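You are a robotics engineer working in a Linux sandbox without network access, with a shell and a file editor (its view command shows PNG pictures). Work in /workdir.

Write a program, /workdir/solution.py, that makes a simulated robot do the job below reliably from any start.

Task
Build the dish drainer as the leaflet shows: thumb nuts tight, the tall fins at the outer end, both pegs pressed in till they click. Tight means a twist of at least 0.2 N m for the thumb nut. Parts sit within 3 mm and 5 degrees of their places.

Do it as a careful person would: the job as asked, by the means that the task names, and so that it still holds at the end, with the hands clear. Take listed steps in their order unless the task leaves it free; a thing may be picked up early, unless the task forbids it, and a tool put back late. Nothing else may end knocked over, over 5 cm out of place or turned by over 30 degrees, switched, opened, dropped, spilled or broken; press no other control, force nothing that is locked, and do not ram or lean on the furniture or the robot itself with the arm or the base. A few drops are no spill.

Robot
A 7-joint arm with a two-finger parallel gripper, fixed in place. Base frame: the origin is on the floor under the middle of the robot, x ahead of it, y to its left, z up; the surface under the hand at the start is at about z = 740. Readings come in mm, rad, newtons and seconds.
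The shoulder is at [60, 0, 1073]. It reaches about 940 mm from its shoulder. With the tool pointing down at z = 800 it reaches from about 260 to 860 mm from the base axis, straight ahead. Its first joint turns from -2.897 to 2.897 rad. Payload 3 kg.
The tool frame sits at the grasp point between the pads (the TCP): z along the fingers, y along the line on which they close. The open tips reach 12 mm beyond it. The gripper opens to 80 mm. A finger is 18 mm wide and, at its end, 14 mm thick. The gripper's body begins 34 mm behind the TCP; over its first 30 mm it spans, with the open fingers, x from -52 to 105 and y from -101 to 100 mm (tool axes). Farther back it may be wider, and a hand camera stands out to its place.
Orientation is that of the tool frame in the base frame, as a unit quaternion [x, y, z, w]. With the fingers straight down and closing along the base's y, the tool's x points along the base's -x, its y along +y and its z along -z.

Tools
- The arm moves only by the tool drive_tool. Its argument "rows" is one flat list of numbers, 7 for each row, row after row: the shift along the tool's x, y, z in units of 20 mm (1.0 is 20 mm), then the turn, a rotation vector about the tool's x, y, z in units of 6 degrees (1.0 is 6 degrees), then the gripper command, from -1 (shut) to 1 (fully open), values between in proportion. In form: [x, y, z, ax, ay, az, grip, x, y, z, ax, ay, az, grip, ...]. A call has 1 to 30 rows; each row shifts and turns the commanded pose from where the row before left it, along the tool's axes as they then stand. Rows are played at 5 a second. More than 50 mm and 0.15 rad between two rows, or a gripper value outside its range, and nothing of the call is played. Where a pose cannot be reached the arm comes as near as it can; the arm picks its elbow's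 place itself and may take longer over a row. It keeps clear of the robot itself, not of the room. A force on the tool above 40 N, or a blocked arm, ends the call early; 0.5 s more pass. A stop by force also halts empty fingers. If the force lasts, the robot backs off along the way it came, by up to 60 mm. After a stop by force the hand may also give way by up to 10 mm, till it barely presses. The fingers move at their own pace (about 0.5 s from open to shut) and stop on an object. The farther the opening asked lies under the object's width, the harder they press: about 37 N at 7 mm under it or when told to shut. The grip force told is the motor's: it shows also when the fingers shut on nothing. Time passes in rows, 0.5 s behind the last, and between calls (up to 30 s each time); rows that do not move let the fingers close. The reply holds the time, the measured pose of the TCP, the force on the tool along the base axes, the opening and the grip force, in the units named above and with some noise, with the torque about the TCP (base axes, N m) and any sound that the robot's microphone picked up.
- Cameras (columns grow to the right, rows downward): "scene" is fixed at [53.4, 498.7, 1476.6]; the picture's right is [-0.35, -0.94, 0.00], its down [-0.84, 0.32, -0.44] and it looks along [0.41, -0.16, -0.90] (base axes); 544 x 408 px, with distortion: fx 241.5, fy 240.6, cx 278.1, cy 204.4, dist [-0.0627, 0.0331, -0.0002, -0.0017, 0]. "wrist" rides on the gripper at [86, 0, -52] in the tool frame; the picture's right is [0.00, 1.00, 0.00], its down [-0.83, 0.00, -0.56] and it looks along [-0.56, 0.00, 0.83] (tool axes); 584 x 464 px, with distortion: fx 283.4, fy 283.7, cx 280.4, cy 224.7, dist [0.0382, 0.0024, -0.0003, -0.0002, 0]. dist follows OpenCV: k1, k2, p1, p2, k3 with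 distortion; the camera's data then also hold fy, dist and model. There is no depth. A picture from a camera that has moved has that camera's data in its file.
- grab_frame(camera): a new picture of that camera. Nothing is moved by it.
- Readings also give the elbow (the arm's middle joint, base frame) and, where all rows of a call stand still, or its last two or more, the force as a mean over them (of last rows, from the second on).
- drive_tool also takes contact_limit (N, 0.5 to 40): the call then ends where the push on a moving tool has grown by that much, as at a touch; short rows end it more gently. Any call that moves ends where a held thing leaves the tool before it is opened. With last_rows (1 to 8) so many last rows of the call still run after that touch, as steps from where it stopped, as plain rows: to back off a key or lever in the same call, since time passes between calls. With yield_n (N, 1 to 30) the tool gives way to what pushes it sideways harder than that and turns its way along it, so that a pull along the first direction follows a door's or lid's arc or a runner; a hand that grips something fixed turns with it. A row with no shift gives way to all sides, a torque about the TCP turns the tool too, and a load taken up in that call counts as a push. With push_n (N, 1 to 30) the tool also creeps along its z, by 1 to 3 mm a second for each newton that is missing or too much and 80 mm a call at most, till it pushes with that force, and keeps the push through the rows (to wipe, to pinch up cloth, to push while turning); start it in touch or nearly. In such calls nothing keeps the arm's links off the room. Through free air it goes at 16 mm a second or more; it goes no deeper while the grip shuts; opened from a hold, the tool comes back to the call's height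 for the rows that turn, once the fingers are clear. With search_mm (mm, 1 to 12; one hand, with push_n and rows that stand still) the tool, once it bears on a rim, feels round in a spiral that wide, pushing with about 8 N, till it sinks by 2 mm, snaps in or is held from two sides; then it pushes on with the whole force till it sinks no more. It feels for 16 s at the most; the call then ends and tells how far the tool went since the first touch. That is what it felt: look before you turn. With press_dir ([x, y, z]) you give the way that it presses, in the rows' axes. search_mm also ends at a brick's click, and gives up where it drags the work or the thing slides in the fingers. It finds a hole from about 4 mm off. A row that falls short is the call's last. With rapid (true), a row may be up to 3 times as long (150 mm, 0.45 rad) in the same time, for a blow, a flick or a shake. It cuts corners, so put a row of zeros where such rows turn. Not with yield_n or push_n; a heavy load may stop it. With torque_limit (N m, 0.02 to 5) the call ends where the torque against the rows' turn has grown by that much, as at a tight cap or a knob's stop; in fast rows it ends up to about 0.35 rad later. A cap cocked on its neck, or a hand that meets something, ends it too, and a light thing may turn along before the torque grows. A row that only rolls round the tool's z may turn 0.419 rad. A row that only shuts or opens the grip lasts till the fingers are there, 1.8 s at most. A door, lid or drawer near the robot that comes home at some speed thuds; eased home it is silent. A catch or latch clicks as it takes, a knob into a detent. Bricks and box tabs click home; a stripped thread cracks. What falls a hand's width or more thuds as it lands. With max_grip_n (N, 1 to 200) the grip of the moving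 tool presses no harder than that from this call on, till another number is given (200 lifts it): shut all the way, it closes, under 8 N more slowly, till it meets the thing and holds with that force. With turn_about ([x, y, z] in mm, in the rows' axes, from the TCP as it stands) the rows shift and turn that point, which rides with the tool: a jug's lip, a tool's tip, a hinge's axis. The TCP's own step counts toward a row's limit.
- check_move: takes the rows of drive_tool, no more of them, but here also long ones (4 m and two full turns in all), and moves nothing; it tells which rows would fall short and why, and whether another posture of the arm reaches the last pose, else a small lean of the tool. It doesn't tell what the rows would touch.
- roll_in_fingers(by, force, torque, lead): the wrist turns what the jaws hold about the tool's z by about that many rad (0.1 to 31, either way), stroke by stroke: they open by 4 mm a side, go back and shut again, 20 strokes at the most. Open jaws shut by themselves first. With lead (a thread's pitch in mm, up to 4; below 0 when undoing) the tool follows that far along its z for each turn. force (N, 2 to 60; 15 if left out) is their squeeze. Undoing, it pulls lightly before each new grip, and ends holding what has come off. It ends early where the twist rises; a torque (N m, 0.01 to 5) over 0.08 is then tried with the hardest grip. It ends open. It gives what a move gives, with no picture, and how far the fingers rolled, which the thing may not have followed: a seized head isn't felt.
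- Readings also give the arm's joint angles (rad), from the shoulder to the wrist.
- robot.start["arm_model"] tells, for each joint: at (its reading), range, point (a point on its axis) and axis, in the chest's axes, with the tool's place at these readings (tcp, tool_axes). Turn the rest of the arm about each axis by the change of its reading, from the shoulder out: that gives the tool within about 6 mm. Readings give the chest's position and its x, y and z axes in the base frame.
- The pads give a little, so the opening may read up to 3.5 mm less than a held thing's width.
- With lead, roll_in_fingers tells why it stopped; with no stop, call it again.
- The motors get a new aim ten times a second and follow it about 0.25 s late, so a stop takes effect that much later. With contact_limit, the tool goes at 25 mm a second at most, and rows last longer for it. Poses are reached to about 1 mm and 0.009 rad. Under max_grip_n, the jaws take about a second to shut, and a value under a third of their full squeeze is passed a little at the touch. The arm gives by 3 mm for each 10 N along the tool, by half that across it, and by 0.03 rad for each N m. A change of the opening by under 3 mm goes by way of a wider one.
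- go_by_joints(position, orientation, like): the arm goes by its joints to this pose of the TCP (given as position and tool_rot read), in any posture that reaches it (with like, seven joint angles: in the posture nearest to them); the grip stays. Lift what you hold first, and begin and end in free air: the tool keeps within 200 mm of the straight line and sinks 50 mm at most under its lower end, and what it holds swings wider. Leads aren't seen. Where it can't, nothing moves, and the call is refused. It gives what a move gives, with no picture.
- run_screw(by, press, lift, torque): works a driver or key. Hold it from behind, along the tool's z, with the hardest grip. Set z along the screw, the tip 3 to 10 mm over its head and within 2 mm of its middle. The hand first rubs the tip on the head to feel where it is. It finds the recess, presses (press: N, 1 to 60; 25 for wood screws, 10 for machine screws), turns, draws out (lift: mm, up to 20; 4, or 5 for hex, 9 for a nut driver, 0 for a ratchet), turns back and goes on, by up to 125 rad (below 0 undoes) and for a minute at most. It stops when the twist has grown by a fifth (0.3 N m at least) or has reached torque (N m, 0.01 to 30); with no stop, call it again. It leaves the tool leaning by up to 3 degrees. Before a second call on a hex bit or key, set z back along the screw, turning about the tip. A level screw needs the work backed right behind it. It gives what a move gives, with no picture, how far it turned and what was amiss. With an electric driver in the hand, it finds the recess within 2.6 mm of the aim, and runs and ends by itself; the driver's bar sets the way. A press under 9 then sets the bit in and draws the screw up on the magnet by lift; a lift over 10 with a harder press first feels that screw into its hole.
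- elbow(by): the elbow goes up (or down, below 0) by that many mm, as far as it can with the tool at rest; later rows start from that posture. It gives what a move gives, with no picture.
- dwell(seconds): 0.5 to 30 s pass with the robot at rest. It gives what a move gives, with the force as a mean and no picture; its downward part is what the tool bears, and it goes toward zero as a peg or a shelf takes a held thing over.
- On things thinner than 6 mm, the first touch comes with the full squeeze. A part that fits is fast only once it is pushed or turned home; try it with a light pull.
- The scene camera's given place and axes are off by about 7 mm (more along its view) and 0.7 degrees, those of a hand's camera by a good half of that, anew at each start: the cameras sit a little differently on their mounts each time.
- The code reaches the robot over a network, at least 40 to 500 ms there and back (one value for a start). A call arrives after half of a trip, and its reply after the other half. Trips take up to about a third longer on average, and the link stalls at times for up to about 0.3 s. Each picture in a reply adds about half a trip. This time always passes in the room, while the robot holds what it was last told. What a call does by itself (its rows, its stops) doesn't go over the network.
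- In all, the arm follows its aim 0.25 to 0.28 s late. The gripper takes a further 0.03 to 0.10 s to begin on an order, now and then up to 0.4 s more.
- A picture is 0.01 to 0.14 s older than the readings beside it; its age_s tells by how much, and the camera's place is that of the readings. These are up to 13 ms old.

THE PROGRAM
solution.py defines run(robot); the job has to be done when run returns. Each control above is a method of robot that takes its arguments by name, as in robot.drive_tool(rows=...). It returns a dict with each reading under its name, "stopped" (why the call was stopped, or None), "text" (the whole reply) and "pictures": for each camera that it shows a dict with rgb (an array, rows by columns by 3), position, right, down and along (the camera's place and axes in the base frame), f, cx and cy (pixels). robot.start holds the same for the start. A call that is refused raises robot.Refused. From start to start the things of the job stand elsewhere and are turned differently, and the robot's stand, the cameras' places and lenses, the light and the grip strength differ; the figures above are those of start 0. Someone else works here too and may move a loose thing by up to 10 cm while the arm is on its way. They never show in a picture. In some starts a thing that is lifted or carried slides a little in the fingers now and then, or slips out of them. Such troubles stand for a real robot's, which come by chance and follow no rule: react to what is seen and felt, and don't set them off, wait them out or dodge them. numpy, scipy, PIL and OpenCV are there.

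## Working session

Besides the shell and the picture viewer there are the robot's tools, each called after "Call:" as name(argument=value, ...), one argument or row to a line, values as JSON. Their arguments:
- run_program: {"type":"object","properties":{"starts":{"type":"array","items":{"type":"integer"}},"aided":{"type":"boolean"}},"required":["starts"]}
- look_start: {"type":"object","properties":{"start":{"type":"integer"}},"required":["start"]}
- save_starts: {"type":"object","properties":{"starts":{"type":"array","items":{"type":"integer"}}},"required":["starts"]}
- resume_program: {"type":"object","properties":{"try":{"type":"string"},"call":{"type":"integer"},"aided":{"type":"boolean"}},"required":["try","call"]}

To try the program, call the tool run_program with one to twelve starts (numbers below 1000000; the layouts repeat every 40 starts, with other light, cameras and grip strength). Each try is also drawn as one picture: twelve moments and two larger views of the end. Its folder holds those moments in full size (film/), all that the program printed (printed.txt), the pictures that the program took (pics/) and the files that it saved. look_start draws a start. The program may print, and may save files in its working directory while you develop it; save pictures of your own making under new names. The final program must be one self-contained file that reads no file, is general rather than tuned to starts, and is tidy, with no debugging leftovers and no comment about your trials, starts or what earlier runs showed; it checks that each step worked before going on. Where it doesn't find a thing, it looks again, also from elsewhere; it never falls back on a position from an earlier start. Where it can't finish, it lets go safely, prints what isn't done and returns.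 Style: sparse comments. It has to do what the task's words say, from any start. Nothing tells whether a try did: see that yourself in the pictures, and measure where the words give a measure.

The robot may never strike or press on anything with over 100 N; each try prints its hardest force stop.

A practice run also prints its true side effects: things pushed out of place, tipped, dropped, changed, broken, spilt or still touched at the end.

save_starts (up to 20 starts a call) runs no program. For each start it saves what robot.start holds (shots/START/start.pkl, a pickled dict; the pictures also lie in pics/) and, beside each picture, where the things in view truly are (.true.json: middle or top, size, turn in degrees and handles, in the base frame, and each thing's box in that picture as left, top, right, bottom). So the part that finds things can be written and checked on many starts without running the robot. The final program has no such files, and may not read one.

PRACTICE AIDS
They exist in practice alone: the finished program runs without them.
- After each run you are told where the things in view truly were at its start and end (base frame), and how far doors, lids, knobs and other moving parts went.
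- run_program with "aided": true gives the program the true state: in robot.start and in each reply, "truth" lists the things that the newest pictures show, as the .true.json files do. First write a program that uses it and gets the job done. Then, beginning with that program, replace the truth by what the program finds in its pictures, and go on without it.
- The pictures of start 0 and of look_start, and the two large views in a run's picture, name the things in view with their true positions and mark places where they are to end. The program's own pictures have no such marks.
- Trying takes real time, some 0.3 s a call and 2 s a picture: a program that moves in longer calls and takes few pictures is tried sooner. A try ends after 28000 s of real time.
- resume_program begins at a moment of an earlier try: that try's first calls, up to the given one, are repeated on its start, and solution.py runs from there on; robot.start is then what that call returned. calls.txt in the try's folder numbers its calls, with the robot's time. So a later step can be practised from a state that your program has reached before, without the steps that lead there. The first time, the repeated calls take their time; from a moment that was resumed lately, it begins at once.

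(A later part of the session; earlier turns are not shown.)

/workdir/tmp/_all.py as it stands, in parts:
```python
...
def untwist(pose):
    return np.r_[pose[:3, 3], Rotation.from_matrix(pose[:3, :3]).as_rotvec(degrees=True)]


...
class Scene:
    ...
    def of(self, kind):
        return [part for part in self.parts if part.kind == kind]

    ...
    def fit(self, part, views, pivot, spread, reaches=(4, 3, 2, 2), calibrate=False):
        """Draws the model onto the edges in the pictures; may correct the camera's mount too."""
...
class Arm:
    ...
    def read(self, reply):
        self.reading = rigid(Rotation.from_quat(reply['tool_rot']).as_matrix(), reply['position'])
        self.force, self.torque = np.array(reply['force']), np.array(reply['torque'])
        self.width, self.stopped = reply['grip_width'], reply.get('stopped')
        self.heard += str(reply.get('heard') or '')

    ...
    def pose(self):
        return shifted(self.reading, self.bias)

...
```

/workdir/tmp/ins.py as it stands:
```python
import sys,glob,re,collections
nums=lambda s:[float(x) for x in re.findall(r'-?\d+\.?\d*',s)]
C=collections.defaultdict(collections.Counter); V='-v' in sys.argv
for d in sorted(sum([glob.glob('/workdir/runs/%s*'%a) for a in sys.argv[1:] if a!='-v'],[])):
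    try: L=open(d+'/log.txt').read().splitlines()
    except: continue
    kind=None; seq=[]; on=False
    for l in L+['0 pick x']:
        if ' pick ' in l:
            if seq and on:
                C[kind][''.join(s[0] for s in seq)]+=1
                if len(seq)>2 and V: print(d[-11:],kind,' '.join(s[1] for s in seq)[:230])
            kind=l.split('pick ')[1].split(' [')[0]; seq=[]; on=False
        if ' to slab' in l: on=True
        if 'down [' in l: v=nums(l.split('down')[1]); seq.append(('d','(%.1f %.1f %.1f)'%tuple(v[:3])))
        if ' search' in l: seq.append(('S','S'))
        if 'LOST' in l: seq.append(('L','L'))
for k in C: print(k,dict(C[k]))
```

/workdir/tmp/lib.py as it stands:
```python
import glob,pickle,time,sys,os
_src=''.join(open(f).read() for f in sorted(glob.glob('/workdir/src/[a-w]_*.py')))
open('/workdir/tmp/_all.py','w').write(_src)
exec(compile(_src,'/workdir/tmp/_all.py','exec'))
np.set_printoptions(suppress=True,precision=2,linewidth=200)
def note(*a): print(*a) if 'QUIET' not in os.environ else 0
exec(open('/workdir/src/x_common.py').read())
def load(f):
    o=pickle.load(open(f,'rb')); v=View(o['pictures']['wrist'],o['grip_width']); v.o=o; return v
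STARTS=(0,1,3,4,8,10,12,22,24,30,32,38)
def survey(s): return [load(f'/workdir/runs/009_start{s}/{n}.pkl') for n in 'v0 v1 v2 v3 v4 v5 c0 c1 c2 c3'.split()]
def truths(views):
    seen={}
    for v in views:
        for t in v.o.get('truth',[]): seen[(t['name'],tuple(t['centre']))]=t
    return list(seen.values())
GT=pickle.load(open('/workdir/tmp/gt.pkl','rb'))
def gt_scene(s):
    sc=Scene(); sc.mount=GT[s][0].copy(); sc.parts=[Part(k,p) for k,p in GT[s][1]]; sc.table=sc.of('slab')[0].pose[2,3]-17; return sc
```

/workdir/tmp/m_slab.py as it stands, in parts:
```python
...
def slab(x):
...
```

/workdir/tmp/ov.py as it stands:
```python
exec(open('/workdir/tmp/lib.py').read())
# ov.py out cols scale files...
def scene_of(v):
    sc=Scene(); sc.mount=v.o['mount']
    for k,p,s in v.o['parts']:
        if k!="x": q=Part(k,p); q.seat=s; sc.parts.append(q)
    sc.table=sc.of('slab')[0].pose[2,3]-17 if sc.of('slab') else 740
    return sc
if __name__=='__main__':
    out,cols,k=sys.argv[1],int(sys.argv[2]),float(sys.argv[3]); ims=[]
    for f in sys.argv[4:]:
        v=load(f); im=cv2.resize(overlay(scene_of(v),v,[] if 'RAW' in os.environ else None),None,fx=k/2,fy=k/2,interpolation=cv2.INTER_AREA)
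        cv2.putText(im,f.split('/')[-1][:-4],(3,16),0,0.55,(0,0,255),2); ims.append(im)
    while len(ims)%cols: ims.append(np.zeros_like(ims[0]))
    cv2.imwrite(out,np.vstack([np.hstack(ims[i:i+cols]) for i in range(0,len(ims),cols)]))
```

View /workdir/tmp/o1.png

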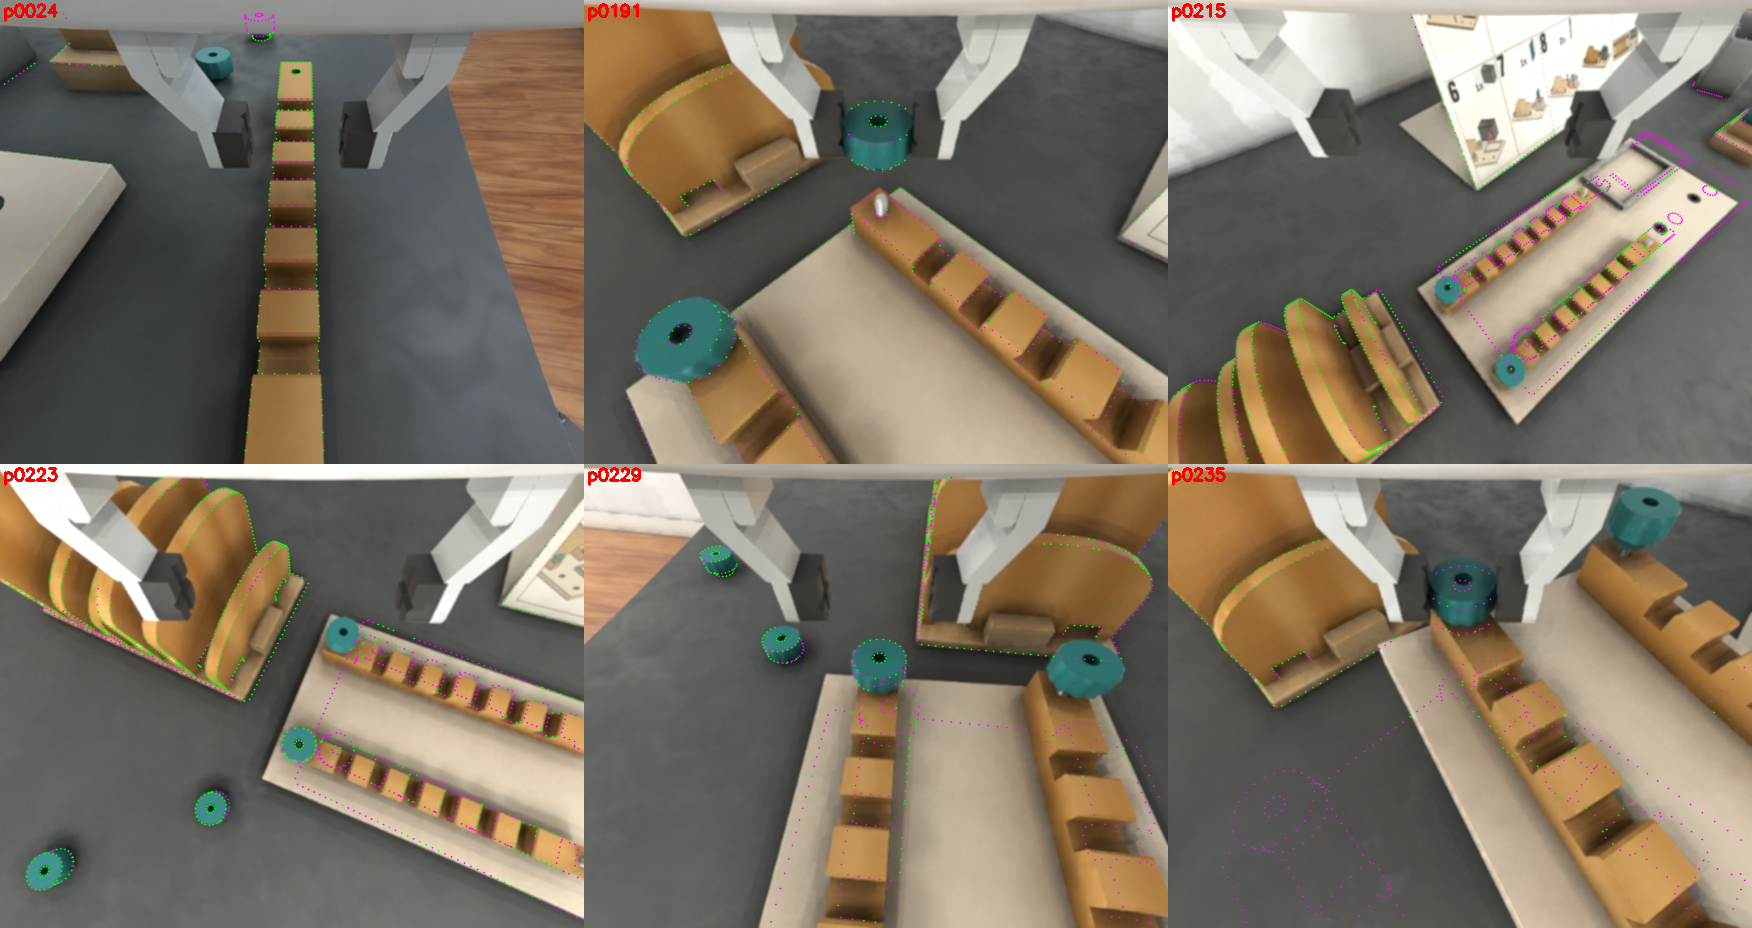

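```bash
cd /workdir; echo == 109; grep -n -A95 -m1 "pick short fin" runs/027_start109/log.txt | cut -c1-150 | grep -v "\[p0.*xx" | head -110; echo == 110; tail -22 runs/027_start110/log.txt | cut -c1-170
```

```text
== 109
260:1034 pick short fin [339.  558.5 779.8] w 10 at [ 0.  0. 62.] tool [-34.   0.  -0.] cost 0
261-1039   [p0580]
262-1039   seen 1.00 [-0.4  0.5 -0.  -0.  -0.  -0.1]
263-1042   [p0582]
264-1042   seen 1.00 [-0.  -0.7 -0.  -0.   0.   0. ]
265-1046   width 9.6 [-0.2 -0.1  0.8] [ 0.4  0.7  0.5 -0.1  0.1  0. ] None
266-1048   to slab [464. 391. 763.] up [-0.2  0.   1. ] tool [-4.  9. -1.]
267-1052   [p0588]
268-1052   in hand 0.90 [-0.2 -0.   0.1  0.1 -0.2 -0.1]
269-1052   in hand 0.86 [-0.4 -0.   0.   0.1  0.1 -0.1]
270-1052   slab [ 0.2  0.1 -0.1] 0.98 127
271-1059   down [-0.  -0.1  6.9] [ 0.9 -0.3  0.3] in row 10: the force on the tool
272-1060   down [ 0.4 -0.4  6.8] [ 0.3  0.4 -0.3] in row 3: the force on the tool 
273-1072   search
274-1072   down [ 0.6 -1.1  0.8] [-2.1 -2.5  1.1] in row 5: it sank and bears agai
275-1077   [p0599]
276-1077   slab [ 0.3 -0.2  0.1] 0.99 129
277-1077   sits short fin [-4.1  1.7  1.2  0.   6.4  0.2] 0.86
278-1080   [p0601]
279-1083   [p0603]
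280-1086   [p0605]
281-1086   sits short fin [ 2.2  0.5  5.   0.   2.  -0.1] 0.81
282-1086   WARN not seated short fin
283-1091   [p0607]
284-1094   [p0609]
285-1097   [p0611]
286-1097   fallen short fin [469. 387. 796.] up [-0.  0. 10.] 0.82 0.65
287-1106   [p0613]
288-1109   [p0615]
289-1112   [p0617]
290-1112   fallen short fin [467. 389. 796.] up [-1.3  0.1  9.9] 0.94 0.75
291-1112 pick short fin [466.8 389.  795.7] w 10 at [ 0.  0. 62.] tool [-4. 13. -1.] cost 3
292-1119   [p0619]
293-1119   seen 0.91 [-0.4 -0.1 -0.   0.  -0.  -0.1]
294-1121   [p0621]
295-1121   seen 0.95 [-0.1  0.1 -0.  -0.  -0.   0. ]
296-1125   width 9.6 [ 2.7 -3.8  0.9] [-1.2 -1.4 -1.4  0.5  0.1 -0.1] None
297-1127   lifted False 9.3 [-0.9 -2.9 -5.5]
298-1133   SETBACK the short fin could not be picked up
299-1136   [p0630]
300-1139   [p0632]
301-1142   [p0634]
302-1142   fallen short fin [465. 390. 797.] up [-1.9 -0.   9.8] 0.92 0.73
303-1151   [p0636]
304-1154   [p0638]
305-1157   [p0640]
306-1157   fallen short fin [464. 390. 797.] up [-1.9  0.   9.8] 0.93 0.80
307-1157 pick short fin [464.4 389.6 796.7] w 10 at [ 0.  0. 62.] tool [-4. 11. -1.] cost 2
308-1164   [p0642]
309-1164   seen 1.00 [-0.1 -0.  -0.   0.  -0.  -0. ]
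310-1166   [p0644]
311-1166   seen 0.90 [ 0.1  0.1  0.   0.  -0.  -0.1]
312-1170   width 9.4 [ 0.5 -0.7 -0.1] [-0.7 -1.2 -0.8  0.2  0.1 -0.1] None
313-1173   lifted True 9.4 [ 0.4  0.4 -0.3]
314-1173   to slab [464. 391. 763.] up [-0.2  0.   1. ] tool [-4.  9. -1.]
315-1175   [p0650]
316-1175   in hand 0.74 [ 0.4  0.1  0.   0.1  0.8 -0. ]
317-1175   in hand 0.83 [ 1.   0.1 -0.6  0.   0.3  0. ]
318-1175   slab [ 0.1 -1.1 -0.1] 0.46 127
319-1180   [p0652]
320-1183   [p0654]
321-1187   [p0656]
322-1187   WARN slab relocated [498.9 344.7 765.9] 0.95
323-1187   SETBACK the slab has moved
324-1187   to None [342. 254. 740.] up [0. 0. 1.] tool [18.  0. -1.]
325-1196   [p0658]
326-1196   in hand 1.00 [-0.4  0.1 -0.1  0.1 -0.7  0. ]
327-1196   in hand 0.98 [ 0.3  0.1  0.5  0.1 -1.8  0. ]
328-1201   down [ 0.6  0.  -0. ] [-0.3  0.4  0.2] in row 6: the force on the tool 
329-1206 pick short fin [342.4 254.3 771.5] w 10 at [ 0.  0. 62.] tool [18.  0. -0.] cost 0
330-1208   [p0667]
331-1208   seen 1.00 [ 0.6  0.5  0.   0.  -0.  -0. ]
332-1210   [p0669]
333-1210   seen 1.00 [-0.1 -0.1 -0.   0.  -0.  -0.1]
334-1214   width 9.6 [ 0.5  0.6 -0.1] [-0.4 -0.3  0.5 -0.1 -0.1 -0.2] None
335-1218   lifted True 9.6 [ 0.6 -0.8  0. ]
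336-1218   to slab [460. 392. 764.] up [-0.2  0.   1. ] tool [-4.  9. -1.]
337-1221   [p0675]
338-1221   in hand 0.97 [ 0.2  0.1 -0.   0.   0.1  0.1]
339-1221   in hand 0.99 [ 0.4  0.1  0.1  0.  -0.3  0.1]
340-1221   slab [-0.1 -0.2 -0. ] 0.98 128
341-1227   down [ 0.8 -0.  12.2] [ 0.1  0.3 -0.9] in row 7: the force on the tool 
342-1228   down [ 0.7  0.1 11.8] [ 0.6  0.4 -1.3] in row 3: the force on the tool 
343-1231   search
344-1231   down [1.6 0.3 4.4] [-0.1 -0.2  0.1] in row 5: it sank and bears agai
345-1241   search
346-1241   down [ 0.5 -0.3 -2. ] [-0.6 -0.4  1.4] in row 5: it sank and bears agai
347-1247   [p0687]
348-1247   slab [ 0. -0.  0.] 0.99 126
349-1247   sits short fin [-2.5  1.   1.2  0.1  4.7  0. ] 0.85
350-1250   [p0689]
351-1253   [p0691]
352-1256   [p0693]
353-1256   sits short fin [-2.   0.5  2.7  0.1  4.9 -0. ] 0.91
354-1256   WARN not seated short fin
355-1261   [p0695]
== 110
1192   slab [-0.2 -0.8 -0.2] 0.51 83
1197   [p0753]
1202   [p0755]
1205   [p0757]
1205   WARN slab relocated [532.2 455.6 765.8] 0.54
1205   to None [452. 285. 741.] up [0. 0. 1.] tool [ 19.   8. -23.]
1213   [p0759]
1213   in hand 0.76 [ 0.  0.  0. -0.  0.  0.]
1213   in hand 0.82 [ 8.1 -0.1 -3.7 -0.1  0.  -0. ]
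1217   down [-0.3  0.3  6.1] [ 0.9 -0.3  0.6] in row 3: the force on the tool 
1218   down [-0.7 -0.9  6.2] [-0.4 -0.1  0.3] in row 2: the force on the tool 
1221   [p0767]
1221   in hand 0.77 [-0.  0. -0.  0. -0. -0.]
1221   in hand 0.80 [ 8.8 -0.1 -4.5 -0.  -1.2 -0.1]
1225   down [-0.5  1.2  6. ] [ 0.6 -0.7  0.4] in row 3: the force on the tool 
1226   down [-0.9  0.8  6. ] [ 0.1 -0.5  0.1] in row 3: the force on the tool 
1229   [p0775]
1229   in hand 0.76 [-0.  0. -0. -0.  0. -0.]
1229   in hand 0.75 [-1.1  0.   0.  -0.  -1.3  0. ]
1233   down [0.4 0.3 6. ] [0.1 0.4 0.3] in row 3: the force on the tool 
1234   down [0.4 0.3 6. ] [-0.3  0.   0.4] in row 3: the force on the tool 
1241 END
```

```bash
cd /workdir; sed -n '355,$p' runs/027_start109/log.txt | grep -v "\[p0" | cut -c1-130 | grep -v "seen\|in hand\|width\|fallen\|  slab \[" | head -60; echo == 110; tail -36 runs/027_start110/log.txt | head -15 | cut -c1-150; python3 tmp/ov.py tmp/o1.png 3 1.0 runs/027_start109/p0588.pkl runs/027_start109/p0605.pkl runs/027_start109/p0693.pkl $(ls runs/027_start110/p07[45]*.pkl | tail -5 | head -1) runs/027_start110/p0755.pkl runs/027_start110/p0759.pkl
```

```text
1296 drag short fin [463. 388. 793.] at [463. 388. 836.] by [ 9. -5.  0.]
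1309   touch [0.5 1.3 0.8] [-0.3 -0.5 -0.3]
1310   dragged [ 8.  -3.9 -0.1] [-4.8 -0.9  5.1] None
1337 pick short fin [463.3 388.7 792.5] w 10 at [ 0.  0. 62.] tool [-4. 10. -0.] cost 2
1353   lifted True 9.1 [ 0.  -1.5 -0.6]
1353   to slab [460. 392. 764.] up [-0.2  0.   1. ] tool [-4.  9. -0.]
1361   down [ 0.  -0.3  6.2] [ 0.9 -0.3 -0.4] in row 10: the force on the tool
1362   down [ 0.1 -0.2  6.1] [ 0.3 -0.8  1.6] in row 3: the force on the tool 
1370   search
1370   down [ 0.2 -0.7 -1.2] [ 0.1  0.4 -0.1] in row 5: it sank and bears agai
1376   sits short fin [-2.7  1.3  1.4  0.1  4.8  0. ] 0.86
1385   sits short fin [ 1.3  0.6  2.5  0.   1.7 -0.1] 0.84
1385   WARN not seated short fin
1425 drag short fin [463. 388. 793.] at [463. 388. 837.] by [-10.   0.   0.]
1437   touch [ 0.9 -0.1  0.5] [-0.4  0.2 -0.2]
1438   dragged [-8.5  1.1 -0.9] [1.7 2.  3.3] None
1482 drag short fin [461. 390. 792.] at [461. 390. 835.] by [-5. -9.  0.]
1494   touch [ 0.7 -0.3  0.5] [-0.8  0.2 -0.7]
1495   dragged [-3.5 -8.4 -1.1] [0.7 2.7 3.6] None
1538 drag short fin [462. 391. 790.] at [462. 391. 833.] by [-9. -5.  0.]
1550   touch [ 0.2 -0.1  0.6] [ 0.  -0.4  1. ]
1551   dragged [-7.8 -5.3  0.5] [1.8 1.9 3.9] None
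1595 drag short fin [461. 391. 790.] at [461. 391. 833.] by [-5. -9.  0.]
1607   touch [-0.8  0.1  0.4] [-1.4 -0.8 -0.5]
1609   dragged [-5.2 -6.6  0.3] [3.  3.3 3.9] None
1651 drag short fin [461. 391. 790.] at [461. 391. 833.] by [-5. -9.  0.]
1663   touch [-0.4 -1.2  1.3] [-0.5 -0.2  1.5]
1665   dragged [-4.9 -8.7  0.9] [2.  2.7 5.9] None
1707 drag short fin [461. 391. 790.] at [461. 391. 833.] by [-5. -9.  0.]
1719   touch [-0.4  0.3  1. ] [ 0.6 -0.1  0.2]
1720   dragged [-3.9 -7.6  1. ] [2.4 2.4 4.7] None
1762 drag short fin [461. 391. 791.] at [461. 391. 834.] by [10. -3.  0.]
1775   touch [-0.3  0.4  0.5] [0.4 0.5 0.8]
1776   dragged [ 8.  -2.5  0.7] [-6.1 -3.3  8.1] None
1818 drag short fin [463. 389. 790.] at [463. 389. 833.] by [ -3. -10.   0.]
1831   touch [-0.2  0.3  1.2] [-0.2 -0.8  0.8]
1832   dragged [-2.5 -8.8  0.9] [2.2 1.8 3.7] None
1874 drag short fin [463. 389. 791.] at [463. 389. 834.] by [ -3. -10.   0.]
1887   touch [-0.4 -0.8  0.3] [ 0.1 -0.4  0.4]
1888   dragged [-2.7 -9.2  0.3] [1.3 1.9 3.7] None
1930 drag short fin [462. 389. 790.] at [462. 389. 834.] by [7. 7. 0.]
1942   touch [-0.2 -0.5  1. ] [ 0.6 -0.4  0.6]
1943   dragged [5.8 6.3 0.3] [-3.4 -2.9  5.9] None
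1945 END
== 110
1146   down [-0.3  3.3  4.7] [-0.1 -1.8  5.4] 
1163   search
1163   down [-1.4  3.   3.9] [ 1.6 -3.   8.5] 
1166   [p0742]
1166   in hand 0.18 [ 0.   0.1 -0.  -0.   0.   0.1]
1166   in hand 0.76 [-9.8  0.1 -4.9 -0.1 -5.   0.1]
1166   slab [ 0.2 -0.  -0. ] 0.92 86
1171   down [-0.  -0.8 11. ] [-1.1  0.6  0.7] in row 3: the force on the tool 
1172   down [-0.3 -0.9 11.1] [-0.1  0.  -0.5] in row 3: the force on the tool 
1189   search
1189   down [-1.8  1.9 10.3] [ 1.3 -5.4  7.9] 
1192   [p0751]
1192   in hand 0.78 [-0.1  0.1 -0.3  0.1 -0.2  0. ]
1192   in hand 0.76 [ 5.9 -0.  -3.6 -0.  -1.5 -0. ]
1192   slab [-0.2 -0.8 -0.2] 0.51 83
```

View /workdir/tmp/o1.png

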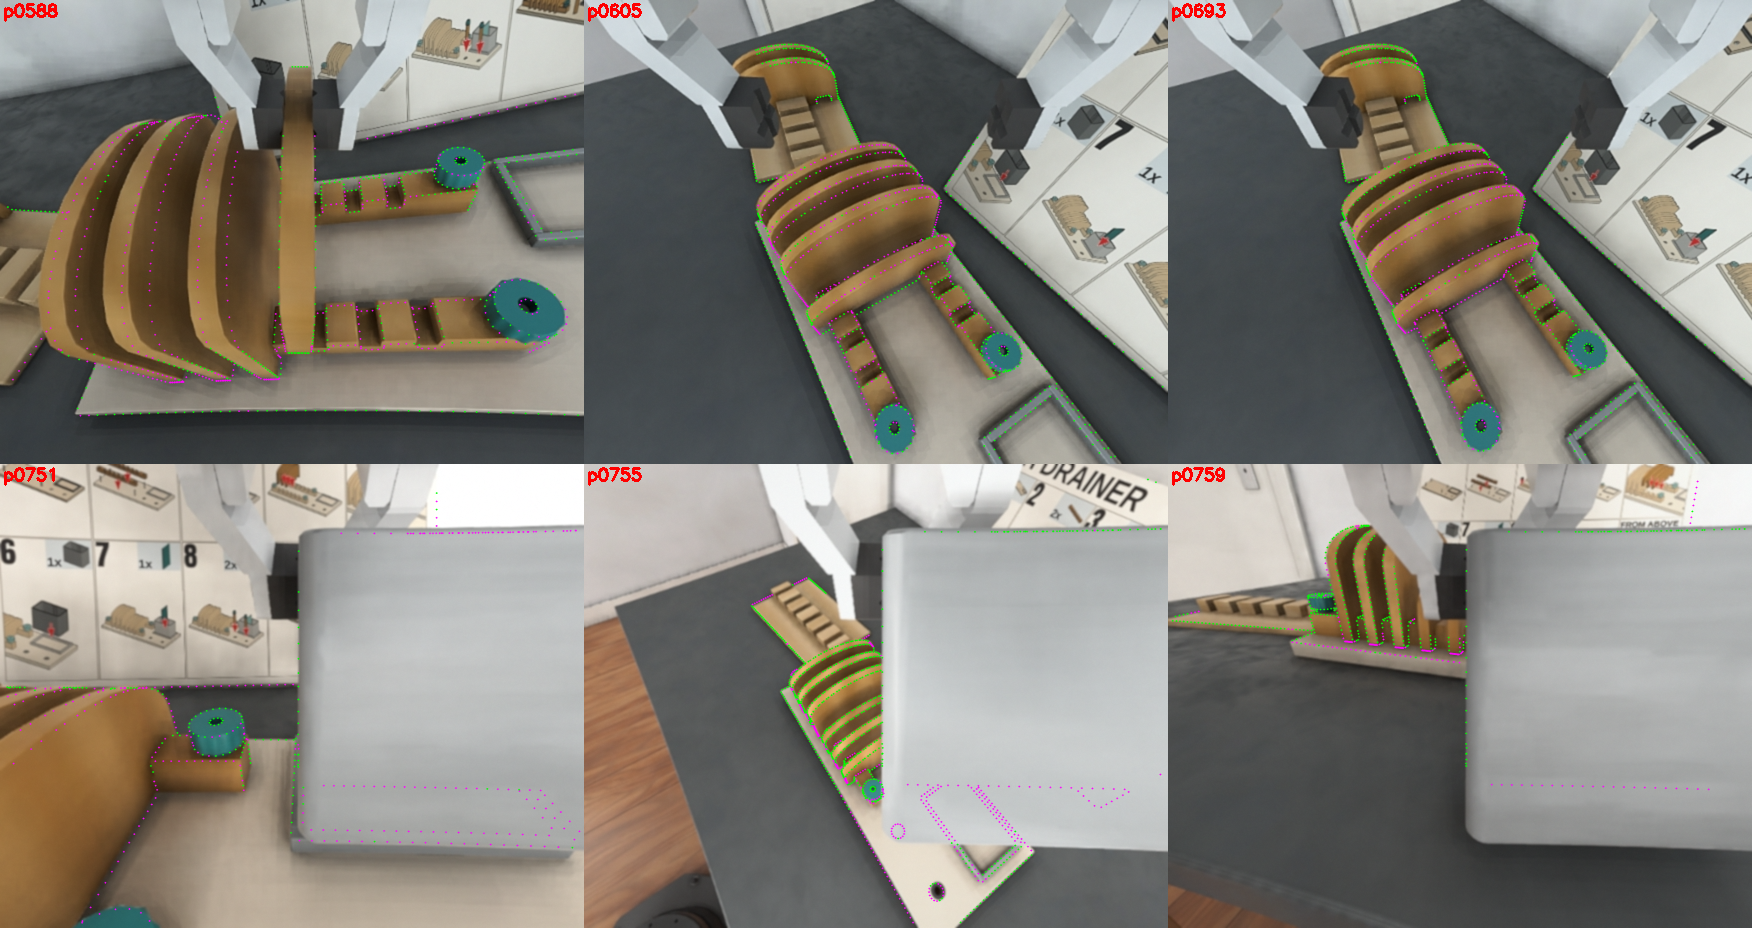

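```bash
cd /workdir; grep -A14 "pick tall fin" runs/027_start109/log.txt | grep -v "\[p0\|seen" | cut -c1-120; echo == 110; grep -A32 -m1 "pick holder" runs/027_start110/log.txt | cut -c1-140; grep -h "sits tall\|sits short" runs/02[47]_*/log.txt | awk '{print}' | python3 -c "
import sys,re,numpy as np
np.set_printoptions(suppress=True,precision=1)
for kind in ('tall','short'):
    pass
R=[[('tall' in l)]+[float(x) for x in re.findall(r'-?\d+\.?\d*',l.split('[')[1])] for l in sys.stdin]
R=np.array(R)
for t in (1,0):
    r=R[R[:,0]==t]; print(t,len(r),'pitch pct',np.percentile(r[:,5],[0,2,10,50,90,98,100]),'z',np.percentile(r[:,3],[0,2,10,50,90,98,100]))
"
```

```text
 869 pick tall fin [322.5 588.3 796.4] w 10 at [ 0.  0. 92.] tool [-36.   0.  -0.] cost 0
 882   width 9.6 [-0.4  0.5  0.5] [-0.6  0.1 -0.7 -0.   0.1 -0. ] None
 884   to slab [415. 453. 759.] up [0. 0. 1.] tool [-13.   0.   0.]
 887   in hand 0.94 [-0.1  0.1  0.2  0.  -0.3  0.1]
 887   in hand 0.92 [-3.6  0.1 -0.2  0.   2.2  0.2]
 887   slab [-0.2 -0.4  0.2] 0.96 128
 894   down [ 0.8 -0.  10. ] [-0.6  0.4 -0.3] in row 10: the force on the tool
 895   down [ 0.8  0.1 10.1] [-1.4  0.5  0.1] in row 3: the force on the tool 
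 912   search
 912   down [-1.7 -3.   5.4] [-1.6  1.2  6.2] 
--
 958 pick tall fin [306.1 617.9 796.5] w 10 at [ 0.  0. 92.] tool [-39.   0.  -0.] cost 0
 967   width 9.7 [-0.4  0.6  0.5] [ 0.   0.   0.4  0.1 -0.1 -0.2] None
 969   to slab [432. 432. 759.] up [0. 0. 1.] tool [-10.  -0.  -0.]
 974   in hand 0.95 [-0.2  0.1  0.2  0.  -0.1  0.1]
 974   in hand 0.96 [-1.8  0.1 -0.1  0.1  1.1  0.1]
 974   slab [-0.  -0.1  0. ] 0.99 147
 980   down [0.9 0.1 9.7] [0.4 0.2 0.4] in row 11: the force on the tool
 982   down [1.3 0.6 9.5] [0.4 1.1 0.8] in row 3: the force on the tool 
 991   search
 991   down [ 0.7 -2.1  0.9] [-1.3  1.1  1.7] in row 5: it sank and bears agai
--
 995 pick tall fin [256.1 706.8 796.1] w 10 at [ 0.  0. 92.] tool [-45.   0.   0.] cost 0
1005   width 9.6 [-0.8 -1.3  0.5] [ 0.2  0.2 -0.3 -0.  -0.   0.1] None
1008   to slab [448. 410. 759.] up [0. 0. 1.] tool [-7.  0. -0.]
1014   in hand 0.96 [-0.1  0.1 -0.   0.1  0.1  0. ]
1014   in hand 0.99 [-1.3  0.1 -0.3  0.2  1.1  0. ]
1014   slab [ 0.1  0.1 -0.1] 0.95 182
1019   down [ 0.2 -0.5 18.2] [ 0.9  0.3 -1. ] in row 6: the force on the tool 
1021   down [0.6 0.1 9.9] [-0.5 -0.7  0.1] in row 7: the force on the tool 
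1030   search
1030   down [-1.   3.4  0.3] [-0.5 -1.   1.4] in row 5: it sank and bears agai
== 110
1108 pick holder [870.5 297.7 781.8] w 3 at [48. -8. 74.] tool [ -0.  -0. -24.] cost 13
1112   [p0724]
1112   seen 0.65 [ 2.1 -0.9  0.  -0.  -0.   2.1]
1114   [p0726]
1114   seen 0.65 [ 0.8  0.5  0.3  0.   0.  -0.2]
1117   width 2.9 [0.3 1.5 1. ] [-0.5  0.7  0.2  0.1 -0.2  0.1] None
1120   to slab [646. 392. 758.] up [0. 0. 1.] tool [  6.   3. -24.]
1123   [p0732]
1123   in hand 0.80 [-0.7  0.   0.6 -0.2 -0.5 -0.1]
1123   in hand 0.94 [-6.4  0.1  9.2 -0.1  5.7  0. ]
1123   slab [-0.3 -0.3 -0. ] 0.94 84
1128   down [-0.1  1.   8.2] [ 0.   0.8 -0.8] in row 5: the force on the tool 
1129   down [-0.3  0.7  8.1] [0.7 0.1 1.5] in row 3: the force on the tool 
1146   search
1146   down [-0.3  3.3  4.7] [-0.1 -1.8  5.4] 
1163   search
1163   down [-1.4  3.   3.9] [ 1.6 -3.   8.5] 
1166   [p0742]
1166   in hand 0.18 [ 0.   0.1 -0.  -0.   0.   0.1]
1166   in hand 0.76 [-9.8  0.1 -4.9 -0.1 -5.   0.1]
1166   slab [ 0.2 -0.  -0. ] 0.92 86
1171   down [-0.  -0.8 11. ] [-1.1  0.6  0.7] in row 3: the force on the tool 
1172   down [-0.3 -0.9 11.1] [-0.1  0.  -0.5] in row 3: the force on the tool 
1189   search
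1189   down [-1.8  1.9 10.3] [ 1.3 -5.4  7.9] 
1192   [p0751]
1192   in hand 0.78 [-0.1  0.1 -0.3  0.1 -0.2  0. ]
1192   in hand 0.76 [ 5.9 -0.  -3.6 -0.  -1.5 -0. ]
1192   slab [-0.2 -0.8 -0.2] 0.51 83
1197   [p0753]
1202   [p0755]
1205   [p0757]
1205   WARN slab relocated [532.2 455.6 765.8] 0.54
1 117 pitch pct [-2.5 -1.2 -0.3 -0.1  0.2  0.4  1.3] z [-0.9 -0.8 -0.4  0.3  0.8  1.1  1.2]
0 130 pitch pct [-5.6 -3.1 -0.2  0.1  1.2  4.7  6.4] z [-0.8 -0.4 -0.   0.4  1.2  2.7  5. ]
```

```bash
cd /workdir; python3 tmp/sm.py 027 | grep -v "^$" | awk '/^== /{s=$2} s!~/102|104|109/' | cut -c1-170; python3 tmp/ins.py 024 027
```

```text
== 027_start103 1453 END
   rail  043  122 GONE rail [472.6 227.5 751.2]
   rail  056  157 fallen rail [413 275 751] up [ 0 0 10] 0.98 1.08
== 027_start105 1337 END
   nut  370  659 slab [ 0.4 -1.7 -0.4] 0.95 137
   short f 543  948 in hand 0.64 -> 0.86 [ 1.4 0.2 2.2 0 -1.7 0.2]
   short f 563  982 in hand 0.62 -> 0.74 [ 4.8 0 7.6 0 -5.4 0 ]
   short f 582 1015 in hand 0.68 -> 0.82 [ 2.1 0.2 1 -0.1 -2.2 0.3]
   short f 593 1031 sits short fin [-2.4 0.6 1.3 0 4 -0.2] 0.83
   peg  699 1208 sits short fin [-0.6 1.6 2.7 -0.1 0.3 0.2] 0.78
   peg  705 1218 sits short fin [ 0.8 1.3 2.6 0 -1.1 0 ] 0.70
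   peg  705 1218 WARN not seated short fin
   peg  717 1245 fallen short fin [415 404 796] up [0 -1.1 9.9] 0.91 0.73
   short f 721 1262 SETBACK the short fin could not be picked up
   short f 737 1286 fallen short fin [415 404 797] up [ 0 -1.1 9.9] 0.91 0.73
   short f 755 1317 sits short fin [-0.2 2.5 0.6 -0.1 0.2 0.2] 0.95
== 027_start106 1294 END
   divider 706 1194 down [0 0.3 0.8] [ 0.8 -0.1 0.5] in row 13: the force on the tool
   peg  792 1294 sits tall fin [ 4.3 0.6 0.8 0 -2.5 0.5] 0.88
== 027_start107 1329 END
== 027_start108 1134 END
== 027_start110 1241 END
   nut  386 583 SLIP [337.6 550.5 832.7]
   nut  404  611 fallen nut [238 594 749] up [0 0 10] 0.90 1.04
   holder  732 1123 in hand 0.80 -> 0.94 [-6.4 0.1 9.2 -0.1 5.7 0 ]
   holder  742 1166 in hand 0.18 -> 0.76 [-9.8 0.1 -4.9 -0.1 -5 0.1]
   holder  742 1171 down [0 -0.8 11 ] [-1.1 0.6 0.7] in row 3: the force on the tool 
   holder  751 1192 slab [-0.2 -0.8 -0.2] 0.51 83
   holder  757 1205 WARN slab relocated [532.2 455.6 765.8] 0.54
   holder  757 1205 to None [452 285 741] up [0 0 1] tool [ 19 8 -23]
== 027_start111 1347 END
   short f 556 1006 sits short fin [-2.6 0.7 0.4 0 4 -0.1] 0.37
   short f 575 1038 sits short fin [-1.4 0.8 0.6 0 3.7 -0.1] 0.77
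   divider 622 1134 down [ 0.4 1 77.7] [0 0.6 1.5] in row 5: the force on the tool 
   divider 710 1218 in hand 0.83 -> 0.93 [-1.5 0 -0.5 0 3.3 0 ]
   peg  747 1274 slab [0 -0.6 0.1] 0.52 191
   peg  753 1284 WARN slab relocated [607.4 145.7 765.8] 0.90
== 027_start112 1256 END
   nut  382  846 WARN STOP drive_tool {'max_grip_n': 200} stopped in row 1: the force on the tool passed its limit at 40 N (the readings are f
   divider 624 1135 down [ 0.4 1.4 77.9] [ 0.1 -0.2 0.9] in row 5: the force on the tool 
== 027_start113 1223 END
   nut  066  145 in hand 0.65 -> 0.93 [ 0.3 0 1.6 0 0.7 0 ]
   short f 601 937 SLIP [234.6 720.8 868 ]
   short f 618  962 fallen short fin [236 723 779] up [ 0 0 10] 0.91 0.72
   short f 628  981 in hand 0.54 -> 0.98 [ 0.2 0 5.7 0 0.1 0 ]
   holder  685 1066 in hand 0.71 -> 0.88 [ 0.7 0.1 0.1 -0.1 -0.1 0.1]
   divider 705 1131 down [0.1 0.4 0.5] [ 0.2 -0.9 -0.1] in row 12: the force on the tool
rail {'dd': 5, 'ddSd': 2, 'd': 27, 'ddd': 5, 'dddddddSd': 1, 'dddddd': 1, 'dddd': 1}
nut {'d': 65, 'dd': 8, 'ddSd': 9, 'L': 3}
tall fin {'dd': 11, 'd': 36, 'ddSd': 12, 'ddSdSdddSd': 1}
short fin {'d': 41, 'ddSd': 13, 'dd': 11, 'ddSdSd': 1}
holder {'d': 14, 'ddSd': 3, 'dd': 1, 'ddSdSdddSddddddd': 1}
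divider {'d': 9, 'ddddd': 3, 'dddd': 2, 'ddd': 2, 'ddddddddddddddddddddddddddddd': 1, 'ddddddd': 1}
peg {'dd': 3, 'd': 28, 'ddddddddddddddd': 1, 'ddd': 3, 'dddd': 1}
```

```bash
cd /workdir; cat > tmp/fa.py <<'E'
import os; os.environ['QUIET']='1'
__name__='x'; exec(open('/workdir/tmp/ov.py').read())
import re
nums=lambda s:[float(x) for x in re.findall(r'-?\d+\.?\d*',s)]
R=[]
for d in sorted(glob.glob('/workdir/runs/02[47]_*')):
    L=open(d+'/log.txt').read().splitlines(); cur=''; out=[]
    for i,l in enumerate(L):
        if ' pick ' in l: cur=l.split()[2]
        if 'to slab' in l and cur in('tall','short') and i+6<len(L) and '[p' in L[i+1] and 'down' in L[i+5]:
            v=load(d+'/'+L[i+1].split('[')[1][:5]+'.pkl'); sc=scene_of(v); slab=sc.of('slab')[0]
            sc.fit(slab,[v],slab.pose,np.array([0.4,0.4,0.02,0.01,0.01,0.15]))
            offs=[]
            for p in sc.parts:
                if p.seat is not None: p.pose=slab.pose@p.seat
            for r in sc.of('rail'):
                s=r.pose; sc.fit(r,[v],s,(1,1,0.1,0.01,0.01,0.3)); offs.append(untwist(inv(s)@r.pose)[:2])
            dn=np.array(nums(L[i+5].split('[')[1])[:3]); dn[:2]=dn[:2]@slab.pose[:2,:2]
            lean=abs(nums(L[i].split('up')[1])[0])>0.04
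            R.append([lean,*offs[0],*offs[1],*dn]); out.append('%s(%.1f %.1f|%.1f %.1f %.0f)'%('L' if lean else '',offs[0][0],offs[1][0],*dn))
    print(d[-3:],' '.join(out))
pickle.dump(np.array(R),open('/workdir/tmp/fa.pkl','wb'))
E
OMP_NUM_THREADS=1 python3 tmp/fa.py
```

```text
t80 
t81 (0.4 0.2|1.6 -0.6 10) (0.4 0.2|-0.2 -0.1 1) (0.4 0.2|-0.7 -0.2 10) L(0.4 0.3|0.3 1.3 -2) L(0.6 0.4|0.2 0.0 -3) L(0.9 0.5|0.2 0.4 -2)
t82 (-0.2 -0.8|-0.6 0.4 1) (-0.3 -0.7|-0.1 0.8 0) (-0.2 -0.7|0.0 0.3 0) L(-0.3 -0.7|0.1 0.1 -2) L(-0.1 -0.7|-0.2 0.4 -1) L(0.2 -0.1|-0.4 0.2 -1)
t83 (-1.3 0.2|0.2 0.5 8) (-1.1 0.4|0.2 1.4 0) (-1.1 0.3|-0.5 0.4 9) L(-1.1 0.0|-0.2 0.5 5) L(-1.2 -0.0|-0.3 0.6 6) L(-0.5 0.5|0.3 1.3 5)
t84 (-0.5 -1.2|0.3 1.6 8) (-0.6 -1.2|-0.2 -0.4 16) (-0.5 -1.1|-0.5 0.4 1) L(-0.7 -1.3|-0.5 0.7 -1) L(-0.6 -1.0|-0.1 0.7 6) L(-0.6 -1.0|0.1 -0.1 -0) L(-0.5 -0.9|-0.8 0.7 4) L(-0.6 -1.0|0.0 1.9 8) L(-0.1 -0.8|0.9 1.7 9) L(-0.2 -0.4|0.3 0.6 1)
t85 (-0.8 -0.8|-0.1 0.4 1) (-0.9 -0.9|0.3 0.7 0) (-0.7 -0.5|0.0 0.1 0) L(-0.8 -0.7|-0.4 0.1 -1) L(0.1 -0.3|-0.2 0.7 -2) L(-0.1 -0.1|-0.7 0.4 -2)
t86 (-1.1 -0.5|-0.3 0.1 1) (-1.0 -0.6|0.3 0.6 1) (-1.1 -0.6|-1.1 -0.1 0) L(-1.0 -0.8|-0.3 0.9 -1) L(-1.1 -0.8|-0.8 0.9 -2) L(-0.8 -0.3|-0.9 0.4 -2)
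t87 
t88 (-0.1 -0.5|0.4 1.8 15) (0.3 -0.4|-0.1 0.1 0) (0.3 -0.4|-0.1 -0.4 1) L(0.4 -0.3|-0.3 0.3 -2) L(0.4 -0.3|-0.7 -0.7 6) L(0.4 0.1|-0.3 0.1 5)
t89 (-1.1 -0.6|0.0 0.0 8) (-0.9 -0.4|0.0 0.6 8) (-1.0 -0.5|-0.3 0.4 10) L(-0.1 -0.9|-0.1 0.3 -1) L(0.0 -0.3|-0.6 0.2 -2) L(-0.1 -0.3|0.6 -0.3 7)
t90 (0.0 -0.7|-0.1 0.4 1) (-0.1 -0.8|0.3 0.7 0) (-0.1 -0.8|-0.1 -0.1 1) L(-0.0 -1.0|-0.6 0.2 -0) L(-0.1 -0.4|-0.6 0.3 7) L(0.3 -0.5|-0.5 0.2 6)
t91 (-0.6 0.1|-0.4 0.2 0) (-0.6 -1.2|-0.3 0.4 1) (-0.4 -1.0|0.1 0.5 1) L(-0.8 -0.2|-0.3 0.4 -1) L(-0.2 -0.3|-0.7 -0.7 -2) L(0.2 -0.4|-1.5 -0.0 -2)
102 
103 (-1.1 -0.8|0.1 1.1 1) (-1.1 -0.8|0.3 0.7 10) (-1.1 -0.8|-0.6 1.1 1) L(-1.0 -0.9|-0.5 0.3 -1) L(-0.2 -0.8|-1.0 0.7 -2) L(-0.8 -0.6|-1.0 0.3 -2)
104 
105 (-0.7 -0.5|-0.0 0.4 10) (-0.6 -0.3|0.9 0.3 11) (-0.6 -0.4|-0.8 0.6 9) L(-0.8 -0.6|0.2 0.6 4) L(-0.9 -0.6|-0.9 -0.1 -2) L(-0.2 -0.1|-1.3 1.1 17) (-0.1 0.3|0.2 0.9 -0)
106 (-0.7 0.5|0.0 0.8 1) (-0.7 0.5|-0.1 0.9 1) (-0.7 0.5|0.3 0.4 1) L(-1.0 0.3|0.1 1.4 5) L(-1.0 0.3|-0.3 0.9 6) L(-0.5 0.1|-0.6 0.5 -0)
107 (0.1 0.3|-0.3 -0.6 1) (-0.1 0.3|0.8 -0.7 -0) (0.3 0.4|-0.2 -1.0 1) L(0.3 0.6|0.7 -0.5 14) L(0.2 0.6|0.3 -0.8 -2) L(0.6 0.8|0.6 -0.7 6)
108 (-0.6 -0.3|-0.4 0.3 1) (-0.5 -0.2|0.2 0.6 1) (-0.8 -0.3|0.4 0.7 0) L(-1.1 -0.6|-0.3 1.0 -1) L(-0.4 -0.6|-0.8 1.0 -2) L(-0.5 0.1|-0.1 -0.0 7)
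109 (-1.1 -0.7|0.5 0.6 10) (-0.9 -0.6|0.5 0.8 10) (-1.2 -0.9|0.5 -0.2 18) L(-1.1 -1.0|0.1 -0.1 7) L(-1.1 -1.0|0.5 0.6 12) L(-1.1 -0.9|0.2 -0.2 6)
110 (-0.1 -0.6|0.3 0.6 0) (-0.1 -0.4|-0.3 0.1 0) (-0.2 -0.7|-0.6 -0.6 10) L(-0.4 -0.6|-0.3 0.3 -2) L(-0.1 -0.6|0.2 -0.1 -2) L(0.1 0.0|-0.1 0.4 -1)
111 (-0.4 0.1|-0.8 -0.1 8) (-0.4 -0.1|0.3 0.0 10) (-0.5 -0.1|0.5 0.6 8) L(-0.6 -0.4|0.4 0.2 -0) L(-0.5 -0.3|0.1 0.4 -1) L(0.0 0.2|0.2 0.2 -0)
112 (-1.2 0.6|-0.3 -0.3 0) (-1.0 0.6|-0.3 0.4 9) (-1.1 0.4|0.9 -1.1 8) L(-0.7 0.7|-0.7 -0.2 6) L(-0.9 0.5|-0.5 0.2 6) L(-0.4 0.9|-0.9 0.4 16)
113 (-0.6 -1.2|0.8 0.3 10) (-0.4 -1.0|0.1 0.1 1) (-0.5 -1.0|-0.3 0.5 1) L(-0.9 -1.3|-1.2 0.8 -1) L(-0.4 -1.4|-1.0 0.8 -1) L(-0.3 -0.7|-0.9 0.8 -2)
```

```bash
cd /workdir; grep -B5 -A7 "WARN STOP" runs/027_start112/log.txt | cut -c1-330; grep -h "pick holder" runs/01[5-9]_*/log.txt runs/02[0-57]_*/log.txt | grep -v "w 58" | cut -c1-120 | head -20;  grep -l "pick holder" runs/01[5-9]_*/log.txt runs/02[0-57]_*/log.txt | wc -l; grep -h "stroke 0.36\|stroke 0.24" runs/027_start10[3567]/log.txt | cut -c1-100 | head -48
```

```text
 807   stroke 0.1 180 25.0 [-1.3  1.4  3. ] -0.02 
 816   stroke 0.1 180 25.1 [-1.  -2.2  0.6] 0.07 
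 823   stroke 0.1 8 25.0 [-1.3  0.6  1.2] 0.18 in row 2: the torque grew by the amount as
 832   stroke 0.36 28 24.6 [ 1.3 -0.7 -0.4] -0.11 in row 10: the torque grew by the amount a
 842   stroke 0.36 59 24.8 [-0.2  0.  -0.3] 0.21 
 846   WARN STOP drive_tool {'max_grip_n': 200} stopped in row 1: the force on the tool passed its limit at 40 N (the readings are from after the stop); the commanded pose is now the measured one [0.7, -2.1, -0.1]
 847   stroke 0.24 0 24.9 [ 0.8  0.1 -0.3] 0.11 in row 2: the torque grew by the amount as
 854   [p0477]
 854   slab [ 0.6 -0.6 -0.4] 0.93 210
 854   sits nut [ 0.1  0.1 -0.2  0.  -0.  -0. ] 0.92
 854 pick tall fin [608. 289. 796.] w 10 at [ 0.  0. 92.] tool [-44.   0.  -0.] cost 0
 860   [p0479]
 860   seen 0.99 [ 0.1 -0.3  0.  -0.   0.  -0.3]
1007 pick holder [802.1 188.6 781. ] grip [ 25.   0.  70.   0.  -0. 180.] turn -67
 848 pick holder [790.1 149.5 781.4] grip [ 0.  0. 70.  0. -0.  0.] turn 94
 888 pick holder [ 694.2 -394.   781.1] grip [  0.   0.  70.   0.  -0. 180.] turn 22
 772 pick holder [747.8 247.  781.7] grip [  0.   0.  70.   0.  -0. 180.] turn 176
 848 pick holder [821.7 138.9 780.6] grip [  0.   0.  70.   0.  -0. 180.] turn -56
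 876 pick holder [ 785.4 -202.6  781.7] grip [ 48.   0.  72.  -0.  -0. -90.] turn 67
 808 pick holder [797.4  55.9 781.6] grip [ 0.  0. 70.  0. -0.  0.] turn 41
 236 pick holder [842.1 213.9 781.6] w 3 at [48.  0. 74.] tool [19. -0. -0.] cost 2
 280 pick holder [871.8 300.6 781.1] w 3 at [48. -8. 74.] tool [ -0.  -0. -24.] cost 13
 408 pick holder [826.8 330.2 781.3] w 3 at [48.  0. 74.] tool [ 31.   6. -10.] cost 4
1128 pick holder [935.5 212.9 781.6] w 3 at [48.  8. 74.] tool [  6.   4. -36.] cost 6
1184 pick holder [935.5 213.3 781.7] w 3 at [48.  8. 74.] tool [  6.   4. -36.] cost 9
1062 pick holder [888.7 260.4 780.8] w 3 at [48.  0. 74.] tool [-35. -14. -20.] cost 5
1364 pick holder [ 783.8 -199.6  781.3] w 3 at [48.  0. 74.] tool [70.  0. -0.] cost 2
 984 pick holder [842.2 211.8 781.1] w 3 at [48.  0. 74.] tool [20. -0. -0.] cost 2
1108 pick holder [870.5 297.7 781.8] w 3 at [48. -8. 74.] tool [ -0.  -0. -24.] cost 13
1051 pick holder [826.3 327.4 781.3] w 3 at [48.  0. 74.] tool [ 30.   6. -10.] cost 4
42
 400   stroke 0.36 27 24.8 [ 0.3 -0.4  1.4] -0.13 in row 10: the torque grew by the amount a
 407   stroke 0.36 6 25.1 [-1.   1.9 -0.1] -0.03 in row 3: the torque grew by the amount as
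 413   stroke 0.24 1 24.7 [1.3 1.5 0.8] 0.0 in row 2: the torque grew by the amount as
 635   stroke 0.36 24 24.7 [-2.7 -3.2  2.3] -0.13 in row 9: the torque grew by the amount as
 642   stroke 0.36 8 24.6 [-1.7 -1.9 -0.5] -0.03 in row 4: the torque grew by the amount as
 648   stroke 0.24 1 24.2 [-0.5  0.7 -0.3] -0.32 in row 2: the torque grew by the amount as
 826   stroke 0.36 22 24.6 [-1.1  0.4 -0.1] 0.01 in row 8: the torque grew by the amount as
 832   stroke 0.36 7 25.1 [ 0.   1.2 -0.4] -0.12 in row 3: the torque grew by the amount as
 838   stroke 0.24 -0 24.9 [-1.  -1.5  1.1] -0.06 in row 2: the torque grew by the amount as
1029   stroke 0.36 26 24.3 [-3.1 -4.6 -0.6] -0.1 in row 10: the torque grew by the amount a
1036   stroke 0.36 4 24.6 [ 0.8 -0.7  0.3] -0.03 in row 3: the torque grew by the amount as
1042   stroke 0.24 1 24.7 [-0.2  1.   0.1] -0.22 in row 2: the torque grew by the amount as
 288   stroke 0.36 17 24.7 [ 0.1  0.8 -0.6] -0.07 in row 7: the torque grew by the amount as
 295   stroke 0.36 17 24.8 [1.  1.4 0.6] -0.13 in row 7: the torque grew by the amount as
 301   stroke 0.24 17 24.7 [0.  0.8 0.1] -0.24 in row 8: the torque grew by the amount as
 461   stroke 0.36 29 24.7 [ 0.3 -0.1  0.5] -0.07 in row 11: the torque grew by the amount a
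 467   stroke 0.36 1 24.7 [-0.6 -1.1 -0.4] 0.0 in row 3: the torque grew by the amount as
 472   stroke 0.24 0 24.6 [0.6 0.1 0.3] 0.0 in row 2: the torque grew by the amount as
 639   stroke 0.36 44 24.8 [-0.3  0.3  1.2] -0.19 in row 16: the torque grew by the amount a
 645   stroke 0.36 14 25.1 [-0.5 -2.   1. ] -0.06 in row 7: the torque grew by the amount as
 652   stroke 0.24 13 24.8 [-0.8  0.4 -0.3] -0.18 in row 6: the torque grew by the amount as
 816   stroke 0.36 21 24.7 [-0.2  0.6  0. ] -0.06 in row 8: the torque grew by the amount as
 823   stroke 0.36 20 24.8 [-1.7 -0.2  0.1] -0.04 in row 9: the torque grew by the amount as
 828   stroke 0.24 1 25.1 [-0.8  0.   0.4] -0.13 in row 2: the torque grew by the amount as
 321   stroke 0.36 28 24.5 [-0.1  0.4  0.5] -0.16 in row 10: the torque grew by the amount a
 331   stroke 0.36 59 24.9 [0.9 1.7 0.6] 0.23 
 336   stroke 0.24 1 24.6 [0.1 0.4 0.4] -0.22 in row 2: the torque grew by the amount as
 556   stroke 0.36 40 24.8 [-1.  -1.2  0.4] -0.06 in row 14: the torque grew by the amount a
 562   stroke 0.36 11 24.2 [ 0.7 -2.6  1.3] -0.09 in row 5: the torque grew by the amount as
 568   stroke 0.24 9 24.8 [1.2 1.5 0. ] -0.07 in row 4: the torque grew by the amount as
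 730   stroke 0.36 35 24.7 [-0.6  0.5  0.6] -0.17 in row 13: the torque grew by the amount a
 736   stroke 0.36 7 24.6 [0.3 1.3 0. ] -0.1 in row 4: the torque grew by the amount as
 743   stroke 0.24 6 24.8 [-0.1 -1.1  0.2] -0.11 in row 3: the torque grew by the amount as
 905   stroke 0.36 41 24.9 [-1.6 -0.7 -0.1] -0.02 in row 15: the torque grew by the amount a
 912   stroke 0.36 12 24.8 [-0.4 -0.3  0.8] -0.06 in row 6: the torque grew by the amount as
 918   stroke 0.24 10 24.7 [0.2 1.8 0. ] -0.25 in row 5: the torque grew by the amount as
 277   stroke 0.36 22 24.5 [-1.1 -2.3  1.5] 0.02 in row 9: the torque grew by the amount as
 284   stroke 0.36 21 24.5 [ 0.4 -0.3  1.3] -0.04 in row 8: the torque grew by the amount as
 288   stroke 0.24 1 25.1 [1.7 1.8 1. ] -0.07 in row 2: the torque grew by the amount as
 590   stroke 0.36 35 24.8 [-1.8  0.1  0.1] -0.04 in row 13: the torque grew by the amount a
 596   stroke 0.36 4 24.8 [1.  1.1 0.6] -0.11 in row 3: the torque grew by the amount as
 601   stroke 0.24 3 24.5 [-0.1 -1.7 -0.4] -0.04 in row 3: the torque grew by the amount as
 757   stroke 0.36 23 24.7 [ 1.2  2.3 -0.1] -0.14 in row 9: the torque grew by the amount as
 764   stroke 0.36 23 24.6 [ 0.6 -0.1  0.9] -0.05 in row 9: the torque grew by the amount as
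 770   stroke 0.24 1 25.4 [ 0.3 -2.1  1.2] -0.08 in row 2: the torque grew by the amount as
 933   stroke 0.36 36 24.5 [-0.4 -1.5 -0.3] -0.07 in row 13: the torque grew by the amount a
 939   stroke 0.36 7 24.9 [-1.3 -1.1  0.6] -0.18 in row 4: the torque grew by the amount as
 944   stroke 0.24 6 24.6 [ 0.4  1.  -0.4] -0.22 in row 4: the torque grew by the amount as
```

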